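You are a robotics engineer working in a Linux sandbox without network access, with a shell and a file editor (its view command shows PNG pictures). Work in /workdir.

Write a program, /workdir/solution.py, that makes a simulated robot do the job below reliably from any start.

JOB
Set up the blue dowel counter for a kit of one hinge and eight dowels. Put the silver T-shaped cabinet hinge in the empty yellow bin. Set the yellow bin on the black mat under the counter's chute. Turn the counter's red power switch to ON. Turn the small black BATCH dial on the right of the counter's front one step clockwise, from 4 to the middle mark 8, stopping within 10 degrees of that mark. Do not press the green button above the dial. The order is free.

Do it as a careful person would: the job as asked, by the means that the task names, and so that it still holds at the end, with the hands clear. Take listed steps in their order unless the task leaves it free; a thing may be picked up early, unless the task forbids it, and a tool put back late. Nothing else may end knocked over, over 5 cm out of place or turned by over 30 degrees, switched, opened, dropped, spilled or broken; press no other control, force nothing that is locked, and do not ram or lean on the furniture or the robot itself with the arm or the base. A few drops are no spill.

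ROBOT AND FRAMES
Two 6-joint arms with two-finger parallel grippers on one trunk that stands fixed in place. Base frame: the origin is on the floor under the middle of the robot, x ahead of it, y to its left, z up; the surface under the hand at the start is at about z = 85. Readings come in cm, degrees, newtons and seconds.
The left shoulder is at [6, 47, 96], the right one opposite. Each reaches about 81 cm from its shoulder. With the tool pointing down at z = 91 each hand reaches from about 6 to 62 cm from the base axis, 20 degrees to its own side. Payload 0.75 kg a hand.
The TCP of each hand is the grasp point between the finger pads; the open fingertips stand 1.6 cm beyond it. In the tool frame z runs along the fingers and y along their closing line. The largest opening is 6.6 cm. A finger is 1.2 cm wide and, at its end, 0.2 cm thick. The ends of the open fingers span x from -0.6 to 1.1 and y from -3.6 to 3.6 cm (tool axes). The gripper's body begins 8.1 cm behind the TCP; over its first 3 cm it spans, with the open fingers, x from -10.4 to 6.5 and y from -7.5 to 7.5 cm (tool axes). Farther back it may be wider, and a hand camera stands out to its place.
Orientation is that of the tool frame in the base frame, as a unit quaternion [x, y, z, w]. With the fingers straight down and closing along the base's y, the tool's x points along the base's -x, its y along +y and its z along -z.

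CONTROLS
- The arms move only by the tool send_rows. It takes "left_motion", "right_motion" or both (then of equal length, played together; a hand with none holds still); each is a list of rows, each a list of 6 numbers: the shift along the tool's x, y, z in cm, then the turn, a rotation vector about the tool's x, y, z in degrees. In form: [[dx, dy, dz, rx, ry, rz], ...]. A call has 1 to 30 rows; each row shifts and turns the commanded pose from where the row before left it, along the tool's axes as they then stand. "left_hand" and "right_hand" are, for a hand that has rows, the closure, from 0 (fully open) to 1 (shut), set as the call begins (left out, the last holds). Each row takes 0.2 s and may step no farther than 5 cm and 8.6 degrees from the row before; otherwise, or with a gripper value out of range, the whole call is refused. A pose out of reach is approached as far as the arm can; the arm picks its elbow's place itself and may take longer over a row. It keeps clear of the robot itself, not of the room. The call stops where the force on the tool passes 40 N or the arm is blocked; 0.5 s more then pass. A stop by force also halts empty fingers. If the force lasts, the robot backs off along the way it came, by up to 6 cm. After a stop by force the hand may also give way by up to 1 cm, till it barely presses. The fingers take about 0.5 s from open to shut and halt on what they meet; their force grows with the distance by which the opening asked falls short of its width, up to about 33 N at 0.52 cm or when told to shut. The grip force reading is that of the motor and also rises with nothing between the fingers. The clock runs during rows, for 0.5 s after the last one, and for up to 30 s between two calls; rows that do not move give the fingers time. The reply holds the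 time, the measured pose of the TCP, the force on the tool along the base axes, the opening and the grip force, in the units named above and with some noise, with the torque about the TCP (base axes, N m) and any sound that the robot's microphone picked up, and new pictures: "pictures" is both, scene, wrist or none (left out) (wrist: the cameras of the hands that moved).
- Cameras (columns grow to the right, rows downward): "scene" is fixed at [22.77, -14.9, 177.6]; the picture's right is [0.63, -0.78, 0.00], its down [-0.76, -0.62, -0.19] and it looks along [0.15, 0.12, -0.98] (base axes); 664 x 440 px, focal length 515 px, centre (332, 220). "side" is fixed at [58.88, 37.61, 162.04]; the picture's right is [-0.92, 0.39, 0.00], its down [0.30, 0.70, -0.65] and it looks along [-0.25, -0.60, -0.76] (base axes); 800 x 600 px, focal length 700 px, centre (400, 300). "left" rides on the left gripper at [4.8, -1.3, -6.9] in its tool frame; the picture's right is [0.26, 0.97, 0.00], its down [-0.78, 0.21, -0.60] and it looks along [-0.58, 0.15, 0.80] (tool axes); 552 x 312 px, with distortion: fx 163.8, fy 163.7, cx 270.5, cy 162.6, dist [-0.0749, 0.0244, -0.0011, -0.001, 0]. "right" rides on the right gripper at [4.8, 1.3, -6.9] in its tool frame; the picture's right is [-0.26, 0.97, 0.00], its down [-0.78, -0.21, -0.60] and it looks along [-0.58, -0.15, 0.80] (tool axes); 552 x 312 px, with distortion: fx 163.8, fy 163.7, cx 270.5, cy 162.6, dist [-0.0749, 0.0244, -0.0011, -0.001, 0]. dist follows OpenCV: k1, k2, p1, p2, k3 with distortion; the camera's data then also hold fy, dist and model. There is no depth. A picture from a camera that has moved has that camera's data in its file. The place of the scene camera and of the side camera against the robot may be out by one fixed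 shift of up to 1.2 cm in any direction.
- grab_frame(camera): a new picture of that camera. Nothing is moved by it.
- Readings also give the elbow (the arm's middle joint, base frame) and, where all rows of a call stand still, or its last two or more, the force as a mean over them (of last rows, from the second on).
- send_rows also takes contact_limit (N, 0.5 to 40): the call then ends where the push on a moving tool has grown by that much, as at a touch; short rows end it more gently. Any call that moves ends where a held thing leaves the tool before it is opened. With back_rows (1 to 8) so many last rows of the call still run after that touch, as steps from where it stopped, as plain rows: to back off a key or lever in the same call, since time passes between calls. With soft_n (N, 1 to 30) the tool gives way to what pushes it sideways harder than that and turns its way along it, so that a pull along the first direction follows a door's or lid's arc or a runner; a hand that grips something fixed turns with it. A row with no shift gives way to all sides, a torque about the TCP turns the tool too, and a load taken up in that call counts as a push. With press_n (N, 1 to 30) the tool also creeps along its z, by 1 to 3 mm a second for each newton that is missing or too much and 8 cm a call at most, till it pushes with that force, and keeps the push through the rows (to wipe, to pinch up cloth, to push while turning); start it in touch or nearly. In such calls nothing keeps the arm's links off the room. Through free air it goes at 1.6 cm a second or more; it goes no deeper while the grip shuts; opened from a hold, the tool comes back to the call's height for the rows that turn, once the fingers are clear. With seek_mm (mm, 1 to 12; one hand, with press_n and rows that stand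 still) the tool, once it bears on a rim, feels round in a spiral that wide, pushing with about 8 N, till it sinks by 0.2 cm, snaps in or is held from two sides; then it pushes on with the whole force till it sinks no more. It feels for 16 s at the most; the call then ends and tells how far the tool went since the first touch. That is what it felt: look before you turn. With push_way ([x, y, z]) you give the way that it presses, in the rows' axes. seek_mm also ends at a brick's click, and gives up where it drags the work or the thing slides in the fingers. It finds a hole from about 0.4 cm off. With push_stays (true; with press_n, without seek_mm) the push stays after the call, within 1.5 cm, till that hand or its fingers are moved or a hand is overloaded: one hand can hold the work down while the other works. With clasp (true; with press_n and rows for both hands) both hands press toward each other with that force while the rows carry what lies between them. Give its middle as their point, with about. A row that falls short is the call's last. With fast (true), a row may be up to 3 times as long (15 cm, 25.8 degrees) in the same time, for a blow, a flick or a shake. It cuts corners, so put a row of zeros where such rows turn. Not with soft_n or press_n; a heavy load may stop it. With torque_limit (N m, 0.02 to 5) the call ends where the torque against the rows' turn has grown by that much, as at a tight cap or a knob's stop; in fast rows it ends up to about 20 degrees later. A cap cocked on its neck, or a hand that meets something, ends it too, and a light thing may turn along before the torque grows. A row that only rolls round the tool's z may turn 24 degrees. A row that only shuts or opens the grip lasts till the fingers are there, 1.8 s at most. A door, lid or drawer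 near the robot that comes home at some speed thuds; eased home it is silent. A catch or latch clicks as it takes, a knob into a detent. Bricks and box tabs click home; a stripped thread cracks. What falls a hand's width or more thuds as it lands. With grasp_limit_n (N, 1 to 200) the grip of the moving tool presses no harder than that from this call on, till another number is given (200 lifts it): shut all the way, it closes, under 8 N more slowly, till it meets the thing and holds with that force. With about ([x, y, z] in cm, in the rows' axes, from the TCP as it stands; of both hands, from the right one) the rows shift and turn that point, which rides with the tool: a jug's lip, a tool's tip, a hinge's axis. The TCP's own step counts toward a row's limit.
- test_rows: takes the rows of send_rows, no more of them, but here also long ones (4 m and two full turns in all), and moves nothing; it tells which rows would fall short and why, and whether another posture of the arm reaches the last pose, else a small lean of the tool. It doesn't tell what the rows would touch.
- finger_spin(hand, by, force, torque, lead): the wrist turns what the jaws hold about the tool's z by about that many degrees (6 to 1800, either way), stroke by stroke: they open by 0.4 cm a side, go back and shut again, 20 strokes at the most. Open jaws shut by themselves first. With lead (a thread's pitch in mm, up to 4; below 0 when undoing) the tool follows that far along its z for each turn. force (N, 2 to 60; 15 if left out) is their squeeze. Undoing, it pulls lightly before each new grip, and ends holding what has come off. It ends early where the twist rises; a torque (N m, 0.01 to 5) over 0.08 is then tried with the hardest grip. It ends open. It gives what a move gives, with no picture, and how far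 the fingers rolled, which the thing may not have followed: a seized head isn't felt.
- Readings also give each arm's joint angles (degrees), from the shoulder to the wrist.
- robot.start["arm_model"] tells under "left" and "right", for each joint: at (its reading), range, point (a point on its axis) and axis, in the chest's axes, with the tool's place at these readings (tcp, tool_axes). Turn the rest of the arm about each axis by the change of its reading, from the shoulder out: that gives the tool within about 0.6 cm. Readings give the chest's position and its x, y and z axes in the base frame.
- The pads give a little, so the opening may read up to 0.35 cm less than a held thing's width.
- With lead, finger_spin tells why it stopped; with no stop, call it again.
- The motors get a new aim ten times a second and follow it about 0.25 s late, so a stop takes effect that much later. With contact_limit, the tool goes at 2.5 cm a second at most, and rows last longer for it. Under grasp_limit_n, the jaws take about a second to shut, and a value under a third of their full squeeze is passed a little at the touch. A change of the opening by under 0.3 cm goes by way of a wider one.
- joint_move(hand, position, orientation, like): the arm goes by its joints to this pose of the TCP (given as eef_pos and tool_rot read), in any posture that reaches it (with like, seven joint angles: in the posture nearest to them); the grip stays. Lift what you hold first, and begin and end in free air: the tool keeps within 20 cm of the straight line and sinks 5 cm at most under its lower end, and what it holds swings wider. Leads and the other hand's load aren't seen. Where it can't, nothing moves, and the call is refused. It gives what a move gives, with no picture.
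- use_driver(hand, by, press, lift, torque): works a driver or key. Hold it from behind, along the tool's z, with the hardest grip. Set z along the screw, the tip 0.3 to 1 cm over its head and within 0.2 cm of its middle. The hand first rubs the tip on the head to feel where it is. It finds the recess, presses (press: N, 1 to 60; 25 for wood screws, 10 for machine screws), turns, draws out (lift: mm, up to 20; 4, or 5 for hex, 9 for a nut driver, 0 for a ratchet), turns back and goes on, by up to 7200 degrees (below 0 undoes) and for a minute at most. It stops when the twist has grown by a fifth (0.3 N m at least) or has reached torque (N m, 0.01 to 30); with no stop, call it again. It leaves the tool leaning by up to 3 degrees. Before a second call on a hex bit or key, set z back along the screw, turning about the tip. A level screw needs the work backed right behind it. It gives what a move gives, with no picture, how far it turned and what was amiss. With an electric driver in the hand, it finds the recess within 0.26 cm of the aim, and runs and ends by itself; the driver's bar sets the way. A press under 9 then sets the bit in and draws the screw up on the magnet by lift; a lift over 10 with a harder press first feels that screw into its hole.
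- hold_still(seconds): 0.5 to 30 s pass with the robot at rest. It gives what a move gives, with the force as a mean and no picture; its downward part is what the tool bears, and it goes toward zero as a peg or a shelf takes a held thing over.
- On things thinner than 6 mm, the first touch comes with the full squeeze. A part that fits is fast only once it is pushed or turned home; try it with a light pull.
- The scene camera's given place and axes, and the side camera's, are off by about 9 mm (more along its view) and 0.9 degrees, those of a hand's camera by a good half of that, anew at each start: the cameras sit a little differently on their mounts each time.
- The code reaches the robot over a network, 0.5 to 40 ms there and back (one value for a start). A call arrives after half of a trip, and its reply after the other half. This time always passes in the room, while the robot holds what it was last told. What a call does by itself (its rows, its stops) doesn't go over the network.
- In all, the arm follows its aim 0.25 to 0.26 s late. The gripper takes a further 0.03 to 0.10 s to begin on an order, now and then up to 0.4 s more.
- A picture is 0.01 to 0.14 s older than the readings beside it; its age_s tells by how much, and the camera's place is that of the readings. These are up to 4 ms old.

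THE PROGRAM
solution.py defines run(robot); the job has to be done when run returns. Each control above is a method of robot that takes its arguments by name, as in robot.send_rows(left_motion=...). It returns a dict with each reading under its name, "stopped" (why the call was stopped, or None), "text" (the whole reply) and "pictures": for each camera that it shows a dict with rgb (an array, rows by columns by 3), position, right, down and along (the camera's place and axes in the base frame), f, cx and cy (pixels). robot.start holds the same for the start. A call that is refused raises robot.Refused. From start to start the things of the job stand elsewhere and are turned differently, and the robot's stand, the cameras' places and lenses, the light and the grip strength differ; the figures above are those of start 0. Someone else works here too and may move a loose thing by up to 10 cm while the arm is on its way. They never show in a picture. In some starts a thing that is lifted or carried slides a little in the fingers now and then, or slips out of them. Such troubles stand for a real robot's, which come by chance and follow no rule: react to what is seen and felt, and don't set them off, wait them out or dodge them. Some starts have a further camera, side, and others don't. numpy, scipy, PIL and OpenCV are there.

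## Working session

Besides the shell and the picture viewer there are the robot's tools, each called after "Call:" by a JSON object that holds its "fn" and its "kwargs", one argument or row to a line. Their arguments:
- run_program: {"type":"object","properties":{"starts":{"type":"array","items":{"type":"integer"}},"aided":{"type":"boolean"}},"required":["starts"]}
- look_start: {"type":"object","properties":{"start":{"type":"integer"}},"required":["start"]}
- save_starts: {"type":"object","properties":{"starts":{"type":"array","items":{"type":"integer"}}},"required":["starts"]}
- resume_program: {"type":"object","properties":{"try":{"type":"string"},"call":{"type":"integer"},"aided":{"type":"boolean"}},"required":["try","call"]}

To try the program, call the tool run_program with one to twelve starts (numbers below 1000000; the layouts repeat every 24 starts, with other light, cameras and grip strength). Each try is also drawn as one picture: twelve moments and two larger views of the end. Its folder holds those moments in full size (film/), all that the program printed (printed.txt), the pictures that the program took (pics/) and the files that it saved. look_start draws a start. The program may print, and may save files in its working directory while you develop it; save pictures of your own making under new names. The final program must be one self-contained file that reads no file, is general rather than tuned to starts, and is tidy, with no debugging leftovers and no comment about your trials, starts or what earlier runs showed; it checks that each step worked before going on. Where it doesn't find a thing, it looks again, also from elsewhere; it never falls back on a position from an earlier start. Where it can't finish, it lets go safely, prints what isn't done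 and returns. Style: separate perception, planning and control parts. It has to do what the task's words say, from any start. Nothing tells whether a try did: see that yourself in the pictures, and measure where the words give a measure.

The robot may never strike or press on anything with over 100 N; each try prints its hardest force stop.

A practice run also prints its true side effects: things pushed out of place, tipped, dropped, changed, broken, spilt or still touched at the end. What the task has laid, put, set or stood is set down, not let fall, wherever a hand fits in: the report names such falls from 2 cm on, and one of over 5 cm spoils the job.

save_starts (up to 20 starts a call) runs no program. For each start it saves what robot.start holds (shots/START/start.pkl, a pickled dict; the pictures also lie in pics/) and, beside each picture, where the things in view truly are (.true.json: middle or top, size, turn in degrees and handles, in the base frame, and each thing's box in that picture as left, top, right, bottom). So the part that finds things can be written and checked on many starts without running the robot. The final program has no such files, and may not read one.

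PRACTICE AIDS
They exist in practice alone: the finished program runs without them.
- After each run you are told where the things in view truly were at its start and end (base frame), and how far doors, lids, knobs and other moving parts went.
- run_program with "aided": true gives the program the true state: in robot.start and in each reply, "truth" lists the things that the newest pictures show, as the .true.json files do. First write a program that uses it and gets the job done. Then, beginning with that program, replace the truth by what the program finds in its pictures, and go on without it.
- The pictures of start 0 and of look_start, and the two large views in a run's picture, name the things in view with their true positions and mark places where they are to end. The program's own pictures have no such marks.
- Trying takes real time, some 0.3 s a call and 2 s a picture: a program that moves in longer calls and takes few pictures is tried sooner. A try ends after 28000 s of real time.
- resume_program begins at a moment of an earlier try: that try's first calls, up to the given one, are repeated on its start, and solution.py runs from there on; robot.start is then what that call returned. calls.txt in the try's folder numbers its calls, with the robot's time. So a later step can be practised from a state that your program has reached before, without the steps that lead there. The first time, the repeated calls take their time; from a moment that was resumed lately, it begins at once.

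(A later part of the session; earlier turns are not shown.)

View /workdir/dev/m0.jpg

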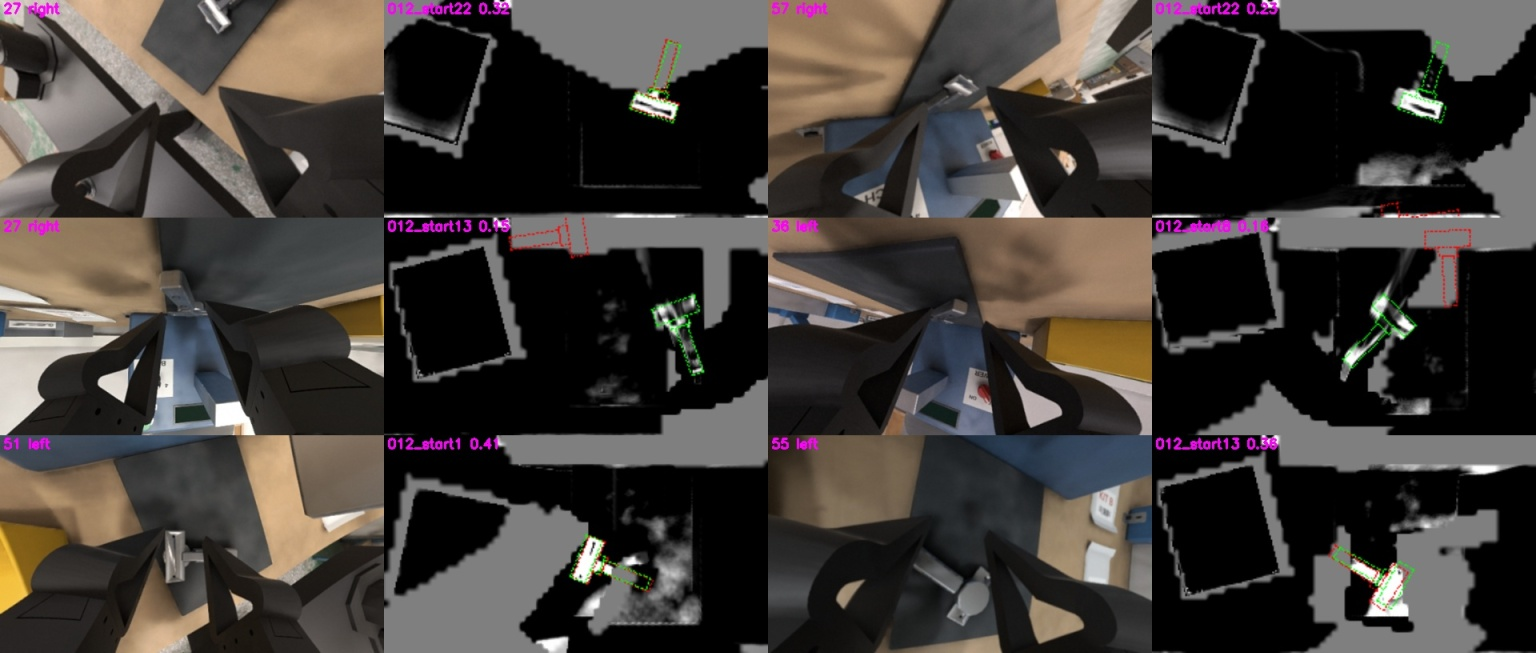

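```bash
cd /workdir/dev; wc -l src/*.py; cat src/40_planning.py
```

```text
  140 src/10_geometry.py
   93 src/20_shapes.py
   77 src/25_chain.py
  116 src/30_view.py
   22 src/31_fingers.py
   66 src/32_register.py
  162 src/34_things.py
   58 src/36_calibration.py
  456 src/40_planning.py
  248 src/50_control.py
  263 src/60_job.py
 1701 total
# ------------------------------------------------------------------ planning

DOWN = frame(turn=(0, 180, 0))
PARKED = np.array([-20.0, -30.0, 100.0, 0.0, 95.0, 0.0])
GROUND = [Box((-200, 200), (-200, 200), (-50, 0)), MAT]
# The arms stay high over the machines to either side of the work place.
NEIGHBOURS = [Box((-24, 60), (56, 150), (0, 12)), Box((-24, 60), (-150, -44), (0, 18))]

EASY_ENOUGH, HOPELESS = 9.0, 50.0

# A grasp has the tool's pose and opening at the pick, and its pose in the frame of the thing once that is held.
Grasp = namedtuple("Grasp", "cost tool gap hold")
Transfer = namedtuple("Transfer", "cost arm cargo grasp route", defaults=(np.inf, None, None, None, None))
Turn = namedtuple("Turn", "cost arm bend lean", defaults=(np.inf, None, None, None))


class Room:
    """What the hand and its load have to keep clear of. Mishaps are tool poses at which a try went wrong."""

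    def __init__(self, boxes, clutter, mishaps):
        self.boxes = [BODY, HOPPER, CHUTE, BUTTON] + NEIGHBOURS + boxes
        self.clutter, self.mishaps = clutter, mishaps

    def misgiving(self, tool):
        return sum(2.5 * np.exp(-np.sum(np.divide(separation(tool, mishap), (4, 20)) ** 2)) for mishap in self.mishaps)

    def clearance(self, points, extra=()):
        low, high = points.min(0), points.max(0)
        nearest = 8.0
        boxes = self.boxes + list(extra)
        extents = np.array([box.extent for box in boxes])
        apart = norm(np.maximum(np.maximum(extents[:, 0] - high, low - extents[:, 1]), 0))
        for index in apart.argsort():
            if apart[index] <= max(nearest, 0):
                nearest = min(nearest, boxes[index].distance(points).min())
        if self.clutter is not None and low[2] < 8:
            cells = ((points[:, :2] - GRID[0, 0]) / CELL).T
            beside = ndimage.map_coordinates(self.clutter, cells, order=0, mode="constant", cval=99)
            nearest = min(nearest, np.hypot(beside, np.maximum(points[:, 2] - 3.5, 0)).min() + 0.55)
        return nearest


def crowding(clearance, least, ample):
    return np.inf if clearance < least else max(0, ample / max(clearance, 0.5) - 1) ** 2


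class Arm:
    """An arm as the planner knows it."""

    def __init__(self, side, chain, base):
        self.side, self.chain = side, chain
        self.calibration = Calibration(chain, base)
        self.skin = np.vstack([box.skin(1.5) for box in hand_boxes(side)])
        self.fingers = np.vstack([box.skin(1.5) for box in finger_boxes(0.02)])

    def finger_points(self, tool, gap):
        return apply(tool, self.fingers + np.sign(self.fingers) * [0, gap / 2, 0])

    def body_clearance(self, q, tool, room, extra=()):
        _, elbow, wrist = self.calibration.skeleton(q)
        forearm = np.linspace(wrist, elbow, 12)
        return min(room.clearance(apply(tool, self.skin), GROUND + list(extra)),
                   min(box.distance(forearm).min() for box in (BODY, HOPPER, CHUTE)) - 4.5)

    def strain(self, q):
        """The cost of a posture near a limit, or so stretched that the joints' friction reads as a great force."""
        slack = -1 if q is None else self.chain.slack(q)
        if slack < 0:
            return np.inf
        return (max(0, 22 - slack) / 10) ** 2 + (max(0, 52 + self.chain.crook - q[2]) / 13) ** 2

    def pose_cost(self, tool, gap, room, bend=1, extra=()):
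        """How awkward or tight a tool pose is; infinite if it can't be had."""
        q = self.calibration.joints(tool, bend)
        cost = self.strain(q)
        if cost < np.inf:
            cost += crowding(self.body_clearance(q, tool, room, extra), 0.8, 3.5)
        if cost < np.inf:
            cost += crowding(room.clearance(self.finger_points(tool, gap), extra), 0.3, 1.3) + room.misgiving(tool)
        return cost

    def track(self, tools, bend):
        """Joint angles along a row of tool poses, or None if the arm can't follow it."""
        path = []
        for tool in tools:
            q = self.calibration.joints(tool, bend)
            if q is None or self.chain.slack(q) < -3 or (path and np.abs(q - path[-1]).max() > 60):
                return None
            path.append(q)
        return path

    def sweep(self, start, end, step, swing):
        """Joint angles on the straight way after start, so close that the tool moves no more than this."""
        rough = [self.chain.tool(q) for q in np.linspace(start, end, 9)]
        count = 8 * max(max(np.divide(separation(a, b), (step, swing))) for a, b in zip(rough, rough[1:]))
        count = max(count, np.abs(end - start).max() / (1.5 * swing))
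        return list(np.linspace(start, end, int(count) + 2)[1:])


def backed_off(tool, distance):
    return tool @ frame((0, 0, -distance))


def through(poses, step, swing):
    return [pose for a, b in zip(poses, poses[1:]) for pose in between(a, b, step, swing)]


def drawn_back(arm, q):
    """A posture with the hand higher and farther from the counter, if the arm has one."""
    tool = arm.calibration.tool(q)
    home = arm.calibration.skeleton(q)[0] - tool[:3, 3]
    for shift in (5 * home / norm(home) + (-6, 0, 6), (-3, 0, 6), 3 * home / norm(home) + (0, 0, 4)):
        back = arm.calibration.joints(shifted(tool, shift), q[4])
        if arm.strain(back) < np.inf and np.abs(back - q).max() < 60:
            return back
    return q


def plan_retreat(arm, q, gap, distance, room):
    """Where to draw the opened fingers, keeping them in their own plane."""
    tool, options = arm.calibration.tool(q), []
    for angle, length in itertools.product(range(-75, 76, 15), (distance, 0.6 * distance, 0.2 * distance)):
        way = between(tool, tool @ frame(about_y(angle) @ (0, 0, -length)), 1.5, 10)
        path = arm.track(way, q[4])
        if path and way[-1][2, 3] > tool[2, 3] - 1:
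            free = np.array([arm.body_clearance(*place_on_way, room) for place_on_way in zip(path, way)])
            free[-1] = min(free[-1], 2 * room.clearance(arm.finger_points(way[-1], gap)))
            options.append(((angle / 20) ** 2 + 2 * (distance - length) + 3 * (np.maximum(1.5 - free, 0) ** 2).sum(),
                            way[-1]))
    return min(options, key=first, default=(0, tool))[1]


def plan_travel(arm, start, end, room):
    """Postures to pass on a roomy way between two postures, with an empty hand."""
    def tucked(q):
        return np.r_[q[0], PARKED[1:3], q[3:]]

    def leg_cost(a, b):
        cost = 1.0
        for q in arm.sweep(a, b, 4, 12):
            tool = arm.calibration.tool(q)
            free = min(arm.body_clearance(q, tool, room), room.clearance(arm.finger_points(tool, FULL_GAP), GROUND))
            cost += 1 + max(0, 6 - free) ** 3
        return cost

    stops = [start, drawn_back(arm, start), tucked(start), tucked(end), drawn_back(arm, end), end]
    ways = [(0.0, [])]
    for stop in stops[1:]:
        ways.append(min(((cost + leg_cost(last, stop), way + [stop]) for (cost, way), last in zip(ways, stops)),
                        key=first))
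    return ways[-1][1]


def plan_viewpoints(arm, target, room):
    """Postures from which the hand camera sees a point: the best first, each well apart from the others."""
    options = []
    for azimuth, tilt, distance, roll in itertools.product(range(-80, 81, 20), (20, 35, 50), (22, 30), (0, -60, 60)):
        tool = backed_off(frame(target, (0, 0, azimuth)) @ frame(turn=(0, 180 - tilt, 0)), distance)
        tool = tool @ frame(turn=(0, 0, roll))
        q = arm.calibration.joints(tool, 1)
        if arm.strain(q) > 1 or cast(tool[:3, 3], tool[None, :3, 2], COUNTER)[0][0] < distance - 1:
            continue
        if min(arm.body_clearance(q, tool, room), room.clearance(arm.finger_points(tool, FULL_GAP))) > 6.5:
            options.append((arm.strain(q) + (azimuth / 50) ** 2 + distance / 8 + abs(tilt - 40) / 30 + abs(roll) / 200,
                            tool, q))
    chosen = []
    for _, tool, q in sorted(options, key=first):
        if all(separation(tool, other)[1] > 50 for other, _ in chosen):
            chosen.append((tool, q))
    return [q for _, q in chosen]


def pinch(point, flip, pitch, roll=0):
    """Tool pose with the fingertips at a point and the jaws across x; pitch leans it along x, roll sideways."""
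    return frame(point, (roll, 0, 0)) @ frame(turn=(0, pitch, 0)) @ frame(turn=(0, 0, flip)) @ DOWN @ frame(-TIPS)


def hinge_grasps(spots, skews, pitches, rolls):
    """Pinches with the fingertips down on the ground. As they shut, skewed jaws turn the hinge into line."""
    grasps = []
    for (cost, spot), skew, flip, pitch, roll in itertools.product(spots, skews, (0, 180), pitches, rolls):
        gap = 3.8 + abs(skew) / 22 + abs(spot[1, 3]) / 4
        height = 0.35 + 0.4 * abs(np.sin(np.radians(pitch))) + (gap / 2 - 0.7) * abs(np.sin(np.radians(roll)))
        grasps.append(Grasp(cost + (skew / 22) ** 2 + (pitch / 45) ** 2 + (roll / 14) ** 2,
                            spot @ frame(turn=(0, 0, skew)) @ pinch((0, 0, height), flip, pitch, roll), gap,
                            spot @ pinch((0, 0, 0.35), flip, pitch)))
    return grasps


def bin_grasps():
    grasps = []
    for wall, along, flip, pitch in itertools.product((-6.9, 6.9), (0, -1.5, 1.5, -3, 3), (0, 180), range(-55, 56, 5)):
        hold = pinch((along, wall, 2.2), flip, pitch)
        grasps.append(Grasp((pitch / 50) ** 2 + (along / 1.7) ** 2, hold, 4.2, hold))
    return grasps


class HingeCargo:
    """The hinge is held across its arm, near its centre of weight.

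    The makeshift grasps, askew or by a wing of its plate, only serve to fetch it out of a tight place.
    """

    name, shape, middle, period = "the hinge", HINGE, HINGE_MIDDLE, 360
    skin = np.vstack([box.skin(1.0) for box in HINGE])
    release_gap, held_gaps = 3.3, (0.9, 2.7)
    stand_off, sink = 4.5, 0.65

    on_arm = [(((x - 1.8) / 1.5) ** 2, frame((x, 0, 0))) for x in (1.6, 0.2, -1.2)]
    on_wing = [(7, frame((5.9, y, 0), (0, 0, 90))) for y in (-2.35, 2.35)]
    leans = (-49, -45, -40, -33, -25, 25, 33, 40, 45, 49)
    grasps = hinge_grasps(on_arm, [0], range(-56, 57, 7), range(-24, 25, 6))
    makeshifts = (hinge_grasps([(3 - x / 2, frame((x, 0, 0))) for x in (1.2, -0.4, -2)], (-35, -18, 18, 35),
                               leans, range(-24, 25, 12))
                  + hinge_grasps(on_wing, (-20, 0, 20), leans, range(-24, 25, 12)))

    @staticmethod
    def laid(cost, middle):
        """Ways to lay it down around a middle: flat, or rolled so little that it settles by itself."""
        return [(cost + (roll / 14) ** 2, middle @ frame((0, 0, 0.02 * abs(roll)), (roll, 0, 0)) @ frame(-HINGE_MIDDLE))
                for roll in (0, -16, 16)]

    @classmethod
    def goals(cls, bin_pose):
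        """In the middle of the bin, and rather along it than across."""
        return [goal for yaw in range(0, 360, 20)
                for goal in cls.laid(np.sin(np.radians(yaw)) ** 2, bin_pose @ frame((0, 0, BIN_FLOOR), (0, 0, yaw)))]

    @classmethod
    def halts(cls, pose):
        """Groups of open places on and beside the mat to lay it down for a new grip."""
        for spots in ([(0, 4)], [(0.5, -1), (1, -5)], [(1, 16), (1.5, 22), (2, -16)]):
            yield [goal for (cost, y), yaw in itertools.product(spots, yaw_of(pose) + np.arange(-90, 91, 30))
                   for goal in cls.laid(cost + abs(wrapped(yaw, 180)) / 40, at_rest(frame((-18, y, 0), (0, 0, yaw))))]

    @staticmethod
    def routes(start, goal, tool):
        """Back along the fingers, out from under the chute, then just over the ground or over the bin's wall."""
        exits = [(0, 0, 1), (-4, 0, 1), (-4, 0, 0), (-8, 0, 0.5), (-8, 0, 0), (-4, -3, 0.5), (-4, 3, 0.5),
                 (-9, -3, 0), (-9, 3, 0)]
        for top, (back, aside, rise), share in itertools.product((2.4, goal[2, 3] + 6.2), exits, (0.15, 0.5)):
            up = shifted(start, (*-tool[:2, 2], np.clip(top - start[2, 3], 0, 1)))
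            over = shifted(goal, (0, 0, top - goal[2, 3]))
            out = shifted(up, (back, aside, rise * (top - up[2, 3])))
            midway = shifted(out @ frame(turn=share * turn_of(inverse(out) @ over)), share * (over - out)[:3, 3])
            midway[[0, 2], 3] = min(midway[0, 3], out[0, 3]), top
            if not back or apply(out, HINGE_MIDDLE)[0] > BENCH.bounds[0, 0]:
                yield [start, up, out, midway, over, goal]


class BinCargo:
    """The bin is held near the middle of a long wall."""

    name, shape, middle, period = "the bin", BIN_SIDES, np.zeros(3), 180
    skin = BIN_BULK.skin(2.0)
    release_gap, held_gaps = 2.4, (0.08, 0.9)
    stand_off, sink = 7.0, 0.0
    grasps, makeshifts = bin_grasps(), []

    @staticmethod
    def goals(_):
        return [(cost, BIN_PLACE @ frame(turn=(0, 0, yaw + half)))
                for cost, yaw in ((0, 0), (2, -6), (2, 6), (6, 90)) for half in (0, 180)]

    @staticmethod
    def halts(_):
        """Groups of places beside the mat to set it down for a new grip, or out of the hand's way."""
        for y in (20, 32, 26):
            yield [((y - 19) / 6 + abs(yaw) / 30, frame((x, y, 0), (0, 0, yaw + half)))
                   for x in (-11, -15) for yaw in range(-50, 51, 25) for half in (0, 180)]

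    @staticmethod
    def routes(start, goal, _):
        """So high that its drooping far side clears the mat, and away from the counter while it turns."""
        top = MAT.bounds[2, 1] + 3.7
        up, over = (shifted(pose, (0, 0, top - pose[2, 3])) for pose in (start, goal))
        yield [start, up, over, goal]
        for front, share in itertools.product((-13.5, -16, -19), (0, 0.4)):
            out = shifted(up, (front - up[0, 3], share * (over[1, 3] - up[1, 3]), 0))
            yield [start, up, out, shifted(over, (min(0, front - over[0, 3]), 0, 0)), over, goal]


def nearest_twin(cargo, pose, like):
    """Of the poses in which a symmetric thing takes up the same room, the one that is turned most like another."""
    turn = yaw_of(like) - yaw_of(pose)
    return pose @ frame(turn=(0, 0, turn - wrapped(turn, cargo.period)))


def has_moved(cargo, before, now, leeway):
    distance, angle = separation(before, nearest_twin(cargo, now, before))
    return distance > leeway or angle > 8 * leeway


class Layout(namedtuple("Layout", "bin hinge clutter mishaps", defaults=(None, None, None, ()))):
    """Where the loose things were last; None for one that hasn't been found yet."""

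    def pose(self, cargo):
        return self.bin if cargo is BinCargo else self.hinge

    @property
    def stowed(self):
        return self.bin is not None and self.hinge is not None and holds_hinge(self.bin, self.hinge)

    def change(self, cargo, pose):
        """The least motion that takes a thing to this pose."""
        return nearest_twin(cargo, pose, self.pose(cargo)) @ inverse(self.pose(cargo))

    def after(self, plan):
        """The layout once a transfer is made. A hinge in the bin goes along with it."""
        if plan.cargo is HingeCargo:
            return self._replace(hinge=at_rest(plan.route[-1], HINGE_MIDDLE, self.bin))
        hinge = plan.route[-1] @ inverse(plan.route[0]) @ self.hinge if self.stowed else self.hinge
        return self._replace(bin=plan.route[-1], hinge=hinge)

    def room(self, moved=None, knobs=KNOB_SPACES):
        riders = [moved, HingeCargo] if moved is BinCargo and self.stowed else [moved]
        loose = [box for cargo in (BinCargo, HingeCargo) if cargo not in riders and self.pose(cargo) is not None
                 for box in place(cargo.shape, self.pose(cargo))]
        return Room(loose + list(knobs), self.clutter, self.mishaps)


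def route_cost(arm, cargo, hold, route, room, limit):
    """How tight and long a route is; infinite if it is blocked or dearer than the limit."""
    least = min(0.5, room.clearance(apply(route[0], cargo.skin)) - 0.2)
    for poses in (route[1:-1], through(route, 2.0, 8)):
        costs = []
        for pose in poses:
            costs.append(crowding(room.clearance(apply(pose, cargo.skin)), least, 1.6)
                         + arm.pose_cost(pose @ hold, np.mean(cargo.held_gaps), room))
            if 0.6 * costs[-1] >= limit:
                return np.inf
    if arm.track([pose @ hold for pose in [route[0]] + poses], 1) is None:
        return np.inf
    return 0.6 * max(costs) + np.mean(costs) + 0.03 * len(poses)


def rank_goals(arm, cargo, hold, goals, room):
    """The goals at which the hand can let go of a thing held like this, each with its cost."""
    ranked = []
    for cost, goal in goals:
        cost += arm.pose_cost(goal @ hold, cargo.release_gap, room)
        if cost < np.inf and room.clearance(apply(goal, cargo.skin)) > 0.6:
            cost += 0.3 * arm.pose_cost(backed_off(goal @ hold, cargo.stand_off), cargo.release_gap, room)
            ranked.append((cost, goal))
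    return ranked


def plan_carry(arm, cargo, grasp, ranked_goals, room, limit=np.inf):
    """The best goal and way there for a thing held by this grasp, as (cost, route); no route if over the limit."""
    start, best = grasp.tool @ inverse(grasp.hold), None
    ends = [(cost + separation(start, goal)[1] / 80, goal) for cost, goal in ranked_goals]
    for cost, goal in sorted(ends, key=first)[:4]:
        for route in cargo.routes(start, goal, grasp.tool):
            if cost + 1.2 < limit:
                total = cost + route_cost(arm, cargo, grasp.hold, route, room, limit - cost - 0.5)
                if total < limit:
                    limit, best = total, route
    return limit, best


def rank_picks(arms, cargo, grasps, layout):
    """The arms and grasps that can take a thing from where it is, the best first."""
    pose, room = layout.pose(cargo), layout.room(cargo)
    near = place(cargo.shape, pose)
    picks = []
    for arm, grasp in itertools.product(arms, [grasp._replace(tool=pose @ grasp.tool) for grasp in grasps]):
        cost = grasp.cost + arm.pose_cost(grasp.tool, grasp.gap, room, extra=near)
        if cost < np.inf:
            cost += 0.5 * arm.pose_cost(backed_off(grasp.tool, cargo.stand_off), grasp.gap, room)
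        if cost < np.inf:
            picks.append((cost, arm, grasp))
    return sorted(picks, key=first)


def plan_transfer(picks, cargo, goals, layout, limit):
    """The best pick and route that take a thing to one of the goals; its cost is infinite if none is in the limit."""
    best, room, tried, ranked = Transfer(), layout.room(cargo), 0, {}
    for cost, arm, grasp in picks:
        if cost + 1.2 > limit or tried > (60 if best.arm is None else 25):
            break
        key = arm, grasp.hold.tobytes()
        if key not in ranked:
            ranked[key] = rank_goals(arm, cargo, grasp.hold, goals, room)
        tried += any(cost + end + 1.2 < limit for end, _ in ranked[key])
        rest, route = plan_carry(arm, cargo, grasp, ranked[key], room, limit - cost)
        if route:
            limit = cost + rest
            best = Transfer(limit, arm, cargo, grasp, route)
    return best


def plan_halts(arms, cargo, layout, limit):
    """Transfers that put a thing somewhere else for the time being."""
    pose, picks = layout.pose(cargo), rank_picks(arms, cargo, cargo.grasps + cargo.makeshifts, layout)
    for halts in cargo.halts(pose):
        halts = [(cost, halt) for cost, halt in halts if has_moved(cargo, pose, at_rest(halt, cargo.middle), 2.5)]
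        yield plan_transfer(picks, cargo, halts, layout, limit)


def plan_move(arms, cargo, layout, limit=np.inf, shunted=()):
    """A transfer of a thing to its goal or, where that is tight or out of reach, one that makes this easier."""
    best = plan_transfer(rank_picks(arms, cargo, cargo.grasps, layout), cargo, cargo.goals(layout.bin), layout, limit)
    enough = EASY_ENOUGH
    for thing in dict.fromkeys((cargo, BinCargo)):
        if thing in shunted or min(best.cost, limit) <= enough:
            continue
        for stage in plan_halts(arms, thing, layout, min(best.cost, limit) - 4):
            spare = min(best.cost, limit) - stage.cost - 1 if stage.route else 0
            if spare > 3:
                onward = plan_move(arms, cargo, layout.after(stage), spare, (*shunted, thing)).cost
                onward = min(onward, HOPELESS) if thing is HingeCargo else onward
                best = min(best, stage._replace(cost=stage.cost + 1 + onward), key=first)
            enough += 2
            if best.cost <= enough:
                break
    return best


def reroute(plan, tool, goals, layout):
    """A transfer with the same hold that sets out from another tool pose."""
    room, grasp = layout.room(plan.cargo), plan.grasp._replace(tool=tool)
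    ranked = rank_goals(plan.arm, plan.cargo, grasp.hold, goals, room)
    cost, route = plan_carry(plan.arm, plan.cargo, grasp, ranked, room)
    return plan._replace(cost=cost + plan.arm.pose_cost(tool, grasp.gap, room), grasp=grasp, route=route)


def adapt(plan, planned, layout):
    """A transfer made for one layout, fitted to a newer one; its cost is infinite if it needs planning anew."""
    cargo, goal = plan.cargo, plan.route[-1]
    if any(has_moved(thing, planned.pose(thing), layout.pose(thing), 1.5) for thing in (cargo, BinCargo)):
        return Transfer()
    if cargo is HingeCargo and holds_hinge(planned.bin, goal):
        goal = planned.change(BinCargo, layout.bin) @ goal
    return reroute(plan, planned.change(cargo, layout.pose(cargo)) @ plan.grasp.tool, [(0, goal)], layout)


def knob_grip(knob, lean, angle, distance=0):
    """Tool pose that takes a knob's blade at this angle, or that far before it. The lean keeps it off the chute."""
    middle = (1.0 - KNOB_DEPTH, knob.y, KNOB_HEIGHT)
    return backed_off(frame(middle, lean) @ frame(turn=(angle, 0, 0)) @ frame(turn=(0, 90, 0)), 1.1 + distance)


def plan_turn(arms, knob, layout):
    """The arm, wrist bend and lean with which a knob can be turned through its marks."""
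    room, options = layout.room(knobs=()), [Turn()]
    angles = np.linspace(knob.rest, knob.wanted + 5, 7)
    for arm, bend, down, inward in itertools.product(arms, (-1, 1), (0, 6, 12), (0, 4, 8)):
        lean = (0, down, -inward * np.sign(knob.y))
        tools = [knob_grip(knob, lean, angle) for angle in angles]
        way = [knob_grip(knob, lean, angles[0], 11)] + tools + [knob_grip(knob, lean, angles[-1], 11)]
        if arm.track(way, bend):
            cost = max(arm.pose_cost(tool, KNOB_OPEN_GAP, room, bend) for tool in way) + (np.hypot(down, inward) / 9) ** 2
            options.append(Turn(cost, arm, bend, lean))
    return min(options, key=first)
```

```bash
cd /workdir/dev; cat src/60_job.py
```

```text
# ----------------------------------------------------------------------- job

LOOKOUT = np.r_[50.0, PARKED[1:]]
SEARCH_SPOTS = [(-9, 0, 4), (-12, 24, 2), (-12, -18, 2), (0, 34, 2)]

Step = namedtuple("Step", "task is_done act tries")


class Watch:
    """Keeps the layout up to date from the cameras. Seen are the things that the newest look showed."""

    def __init__(self, link, hands):
        self.link, self.hands = link, hands
        self.cameras, self.layout, self.seen = {}, Layout(), set()

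    def arm_parts(self):
        return [box for hand in self.hands for box in hand.parts()]

    def place_cameras(self):
        """Register the fixed cameras that agree on where the counter is. Gives the base's pose, or None."""
        bases = []
        for name in sorted(set(self.link.robot.start["pictures"]) - {"left", "right"}):
            view = self.link.picture(name)
            base = find_counter(view, self.arm_parts(), 0.8)
            if base is not None and (not bases or separation(base, bases[0])[0] < 5):
                self.cameras[name] = view.pose
                bases.append(base)
        if not bases:
            return None
        return frame(np.mean(bases, 0)[:3, 3], (0, 0, np.mean([yaw_of(base) for base in bases])))

    def fixed_views(self):
        views = [self.link.picture(name) for name in self.cameras]
        for view, pose in zip(views, self.cameras.values()):
            view.pose, view.screens = pose, self.arm_parts()
        return views

    def things(self):
        shapes = [([BIN_BULK], self.layout.bin), (HINGE, self.layout.hinge)]
        return [box for shape, pose in shapes if pose is not None for box in place(shape, pose)]

    def hand_view(self, hand):
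        return hand.look(blind(self.things(), 0.6))

    def note_bin(self, views):
        pose = find_bin(views, self.layout.bin)
        if pose is not None:
            if self.layout.stowed:
                self.layout = self.layout._replace(hinge=self.layout.change(BinCargo, pose) @ self.layout.hinge)
            self.layout = self.layout._replace(bin=pose)
            self.seen.add(BinCargo)

    def note_hinge(self, views):
        pose = find_hinge(views, self.layout.bin, self.layout.hinge)
        if pose is not None:
            self.layout = self.layout._replace(hinge=pose)
            self.seen.add(HingeCargo)

    def note_mishap(self, tool):
        self.layout = self.layout._replace(mishaps=(*self.layout.mishaps, tool))

    def survey(self, hand=None):
        """Look with the fixed cameras and with that of a hand. With no hand in the way, map the clutter too."""
        views = self.fixed_views() + ([self.hand_view(hand)] if hand else [])
        self.seen = set()
        self.note_bin(views)
        self.note_hinge(views)
        if hand is None:
            self.layout = self.layout._replace(clutter=find_clutter(views, self.things()))


class Job:
    """Works through the steps, looking before each try at what is still to do."""

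    def __init__(self, robot):
        self.link = Link(robot)
        self.hands = [Hand(self.link, side) for side in ("left", "right")]
        self.watch = Watch(self.link, self.hands)
        self.base, self.set_knobs, self.tries = None, [], Counter()
        self.steps = [
            Step("turn the batch dial to 8", lambda: DIAL in self.set_knobs, partial(self.turn, DIAL), 3),
            Step("put the hinge in the bin", self.hinge_is_stowed, partial(self.move, HingeCargo), 10),
            Step("set the bin on the mat", self.bin_is_placed, partial(self.move, BinCargo), 8),
            Step("turn the power switch on", lambda: SWITCH in self.set_knobs, partial(self.turn, SWITCH), 3)]

    @property
    def layout(self):
        return self.watch.layout

    def hinge_is_stowed(self):
        return HingeCargo in self.watch.seen and self.layout.stowed

    def bin_is_placed(self):
        return BinCargo in self.watch.seen and stands_in_place(self.layout.bin)

    def find_station(self):
        """Take the arms out of the cameras' way and find the counter, if need be with a hand's camera."""
        for hand in self.hands:
            hand.swing(np.r_[hand.q[0], PARKED[1:]], PARKED)
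        base = self.watch.place_cameras()
        for hand in self.hands:
            if base is None:
                hand.swing(LOOKOUT)
                base = find_counter(self.link.picture(hand.side), blind(place(finger_boxes(hand.gap), hand.tool), 0.3), 6)
                hand.swing(PARKED)
        if base is None:
            raise Setback("the counter isn't seen")
        self.base = base
        for hand in self.hands:
            hand.calibration = Calibration(hand.chain, base)

    def park(self, but=None):
        for hand in self.hands:
            if hand is not but and np.abs(hand.q - PARKED).max() > 5:
                hand.travel(PARKED, self.layout.room())

    def calibrate(self, hand):
        """Learn where a hand truly is, from its camera's views of the counter."""
        self.park()
        hand.find_mount()
        hand.calibration = Calibration(hand.chain, self.base)
        for q in plan_viewpoints(hand, SEARCH_SPOTS[0], self.layout.room()):
            hand.travel(q, self.layout.room())
            self.watch.hand_view(hand)
            if hand.calibration.ready:
                return

    def look_round(self):
        """Find the bin and the hinge; what the fixed cameras don't show is sought with the hands' cameras."""
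        self.watch.survey()
        for spot in SEARCH_SPOTS:
            for hand in sorted(self.hands, key=lambda hand: not hand.calibration.ready):
                for q in plan_viewpoints(hand, spot, self.layout.room())[:2] if len(self.watch.seen) < 2 else []:
                    if not hand.calibration.ready:
                        self.calibrate(hand)
                    if hand.calibration.ready and len(self.watch.seen) < 2:
                        self.park(but=hand)
                        hand.travel(q, self.layout.room())
                        self.watch.survey(hand)

    def prepare(self, planner, thing):
        """A plan for a calibrated hand, with the other hand out of the way."""
        hands = list(self.hands)
        while True:
            plan = planner(hands, thing, self.layout)
            if plan.cost == np.inf:
                raise Setback(f"no hand can get at {thing.name}")
            if plan.arm.calibration.ready:
                self.park(but=plan.arm)
                return plan
            self.calibrate(plan.arm)
            if not plan.arm.calibration.ready:
                hands.remove(plan.arm)

    def approach(self, plan):
        """Bring the hand before its grasp, looking on the way. Gives the plan as it fits what is seen from there."""
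        hand, cargo = plan.arm, plan.cargo
        hand.grip(plan.grasp.gap)
        for aloof in (True, False):
            q, planned = hand.posture(backed_off(plan.grasp.tool, cargo.stand_off)), self.layout
            hand.travel(drawn_back(hand, q) if aloof else q, self.layout.room())
            self.watch.survey(hand)
            plan = adapt(plan, planned, self.layout)
            if plan.cost == np.inf:
                break
        return plan

    def move(self, cargo):
        for _ in range(3):
            if not {cargo, BinCargo} <= self.watch.seen:
                break
            plan = self.approach(self.prepare(plan_move, cargo))
            if plan.cost < np.inf and plan.cargo in self.watch.seen:
                return self.transfer(plan)
        raise Setback(f"{cargo.name} or its goal isn't seen where the hand can get at it")

    def transfer(self, plan):
        hand, cargo, planned = plan.arm, plan.cargo, self.layout
        try:
            hand.hover(cargo, plan.grasp.tool)
            self.watch.survey(hand)
            if has_moved(cargo, planned.pose(cargo), self.layout.pose(cargo), 1.5):
                raise Setback(f"{cargo.name} isn't where it was")
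            hand.pick(cargo, plan.grasp.tool)
            self.deliver(plan)
        except Setback:
            self.watch.note_mishap(hand.tool)
            if hand.holds(cargo):
                hand.put_back(plan)
            raise
        finally:
            hand.let_go(cargo.release_gap, cargo.stand_off, self.layout.room(cargo))

    def deliver(self, plan):
        """Carry the held thing over its goal and set it down; the hinge follows a bin that has been moved."""
        hand = plan.arm
        for _ in range(3):
            hand.carry(plan, plan.route[1:-1])
            planned = self.layout
            if plan.cargo is HingeCargo:
                self.watch.note_bin(self.watch.fixed_views() + [self.watch.hand_view(hand)])
            if not has_moved(BinCargo, planned.bin, self.layout.bin, 0.8):
                hand.lower(plan, plan.route[-1])
                self.watch.layout = self.layout.after(plan)
                return
            goals = plan.cargo.goals(self.layout.bin) if planned.after(plan).stowed else [(0, plan.route[-1])]
            plan = reroute(plan, hand.tool, goals, self.layout)
            if plan.route is None:
                break
        raise Setback("the bin isn't where the hinge can be taken")

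    def read_pointer(self, hand, knob, grip_at, roll):
        hand.grip(FULL_GAP)
        for distance in (5, 3.5, 7):
            hand.glide([grip_at(roll, distance)], 5)
            angle = read_knob(self.watch.hand_view(hand), knob)
            if angle is not None:
                return angle
        return None

    def turn(self, knob):
        """Turn a knob till its pointer is seen at the mark or, where the pointer can't be made out, felt there."""
        _, hand, bend, lean = self.prepare(plan_turn, knob)
        grip_at = partial(knob_grip, knob, lean)
        hand.grip(FULL_GAP)
        hand.travel(hand.posture(grip_at(knob.rest, 11), bend), self.layout.room())
        self.watch.hand_view(hand)
        angle = self.read_pointer(hand, knob, grip_at, knob.rest)
        is_set = angle is not None and abs(angle - knob.wanted) <= knob.tolerance
        if not is_set:
            felt = hand.twist(grip_at, knob.rest if angle is None else angle, knob.wanted)
            angle = self.read_pointer(hand, knob, grip_at, knob.wanted)
            is_set = felt if angle is None else abs(angle - knob.wanted) <= knob.tolerance
        hand.glide([backed_off(hand.tool, 6)])
        if not is_set:
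            raise Setback(f"{knob.name} isn't at its mark")
        self.set_knobs.append(knob)

    def advance(self):
        """Clear the hands, look, and try the first step that is still open. Tells whether one was."""
        if self.base is None:
            self.find_station()
        self.park()
        self.look_round()
        for step in self.steps:
            if not step.is_done() and self.tries[step.task] < step.tries:
                self.tries[step.task] += 1
                step.act()
                return True
        self.park()
        return False


def run(robot):
    job = Job(robot)
    for _ in range(sum(step.tries for step in job.steps) + 6):
        try:
            if not job.advance():
                break
        except Setback as setback:
            print(f"Setback: {setback}.")
    for step in job.steps:
        print("Done:" if step.is_done() else "Not done:", step.task)
```

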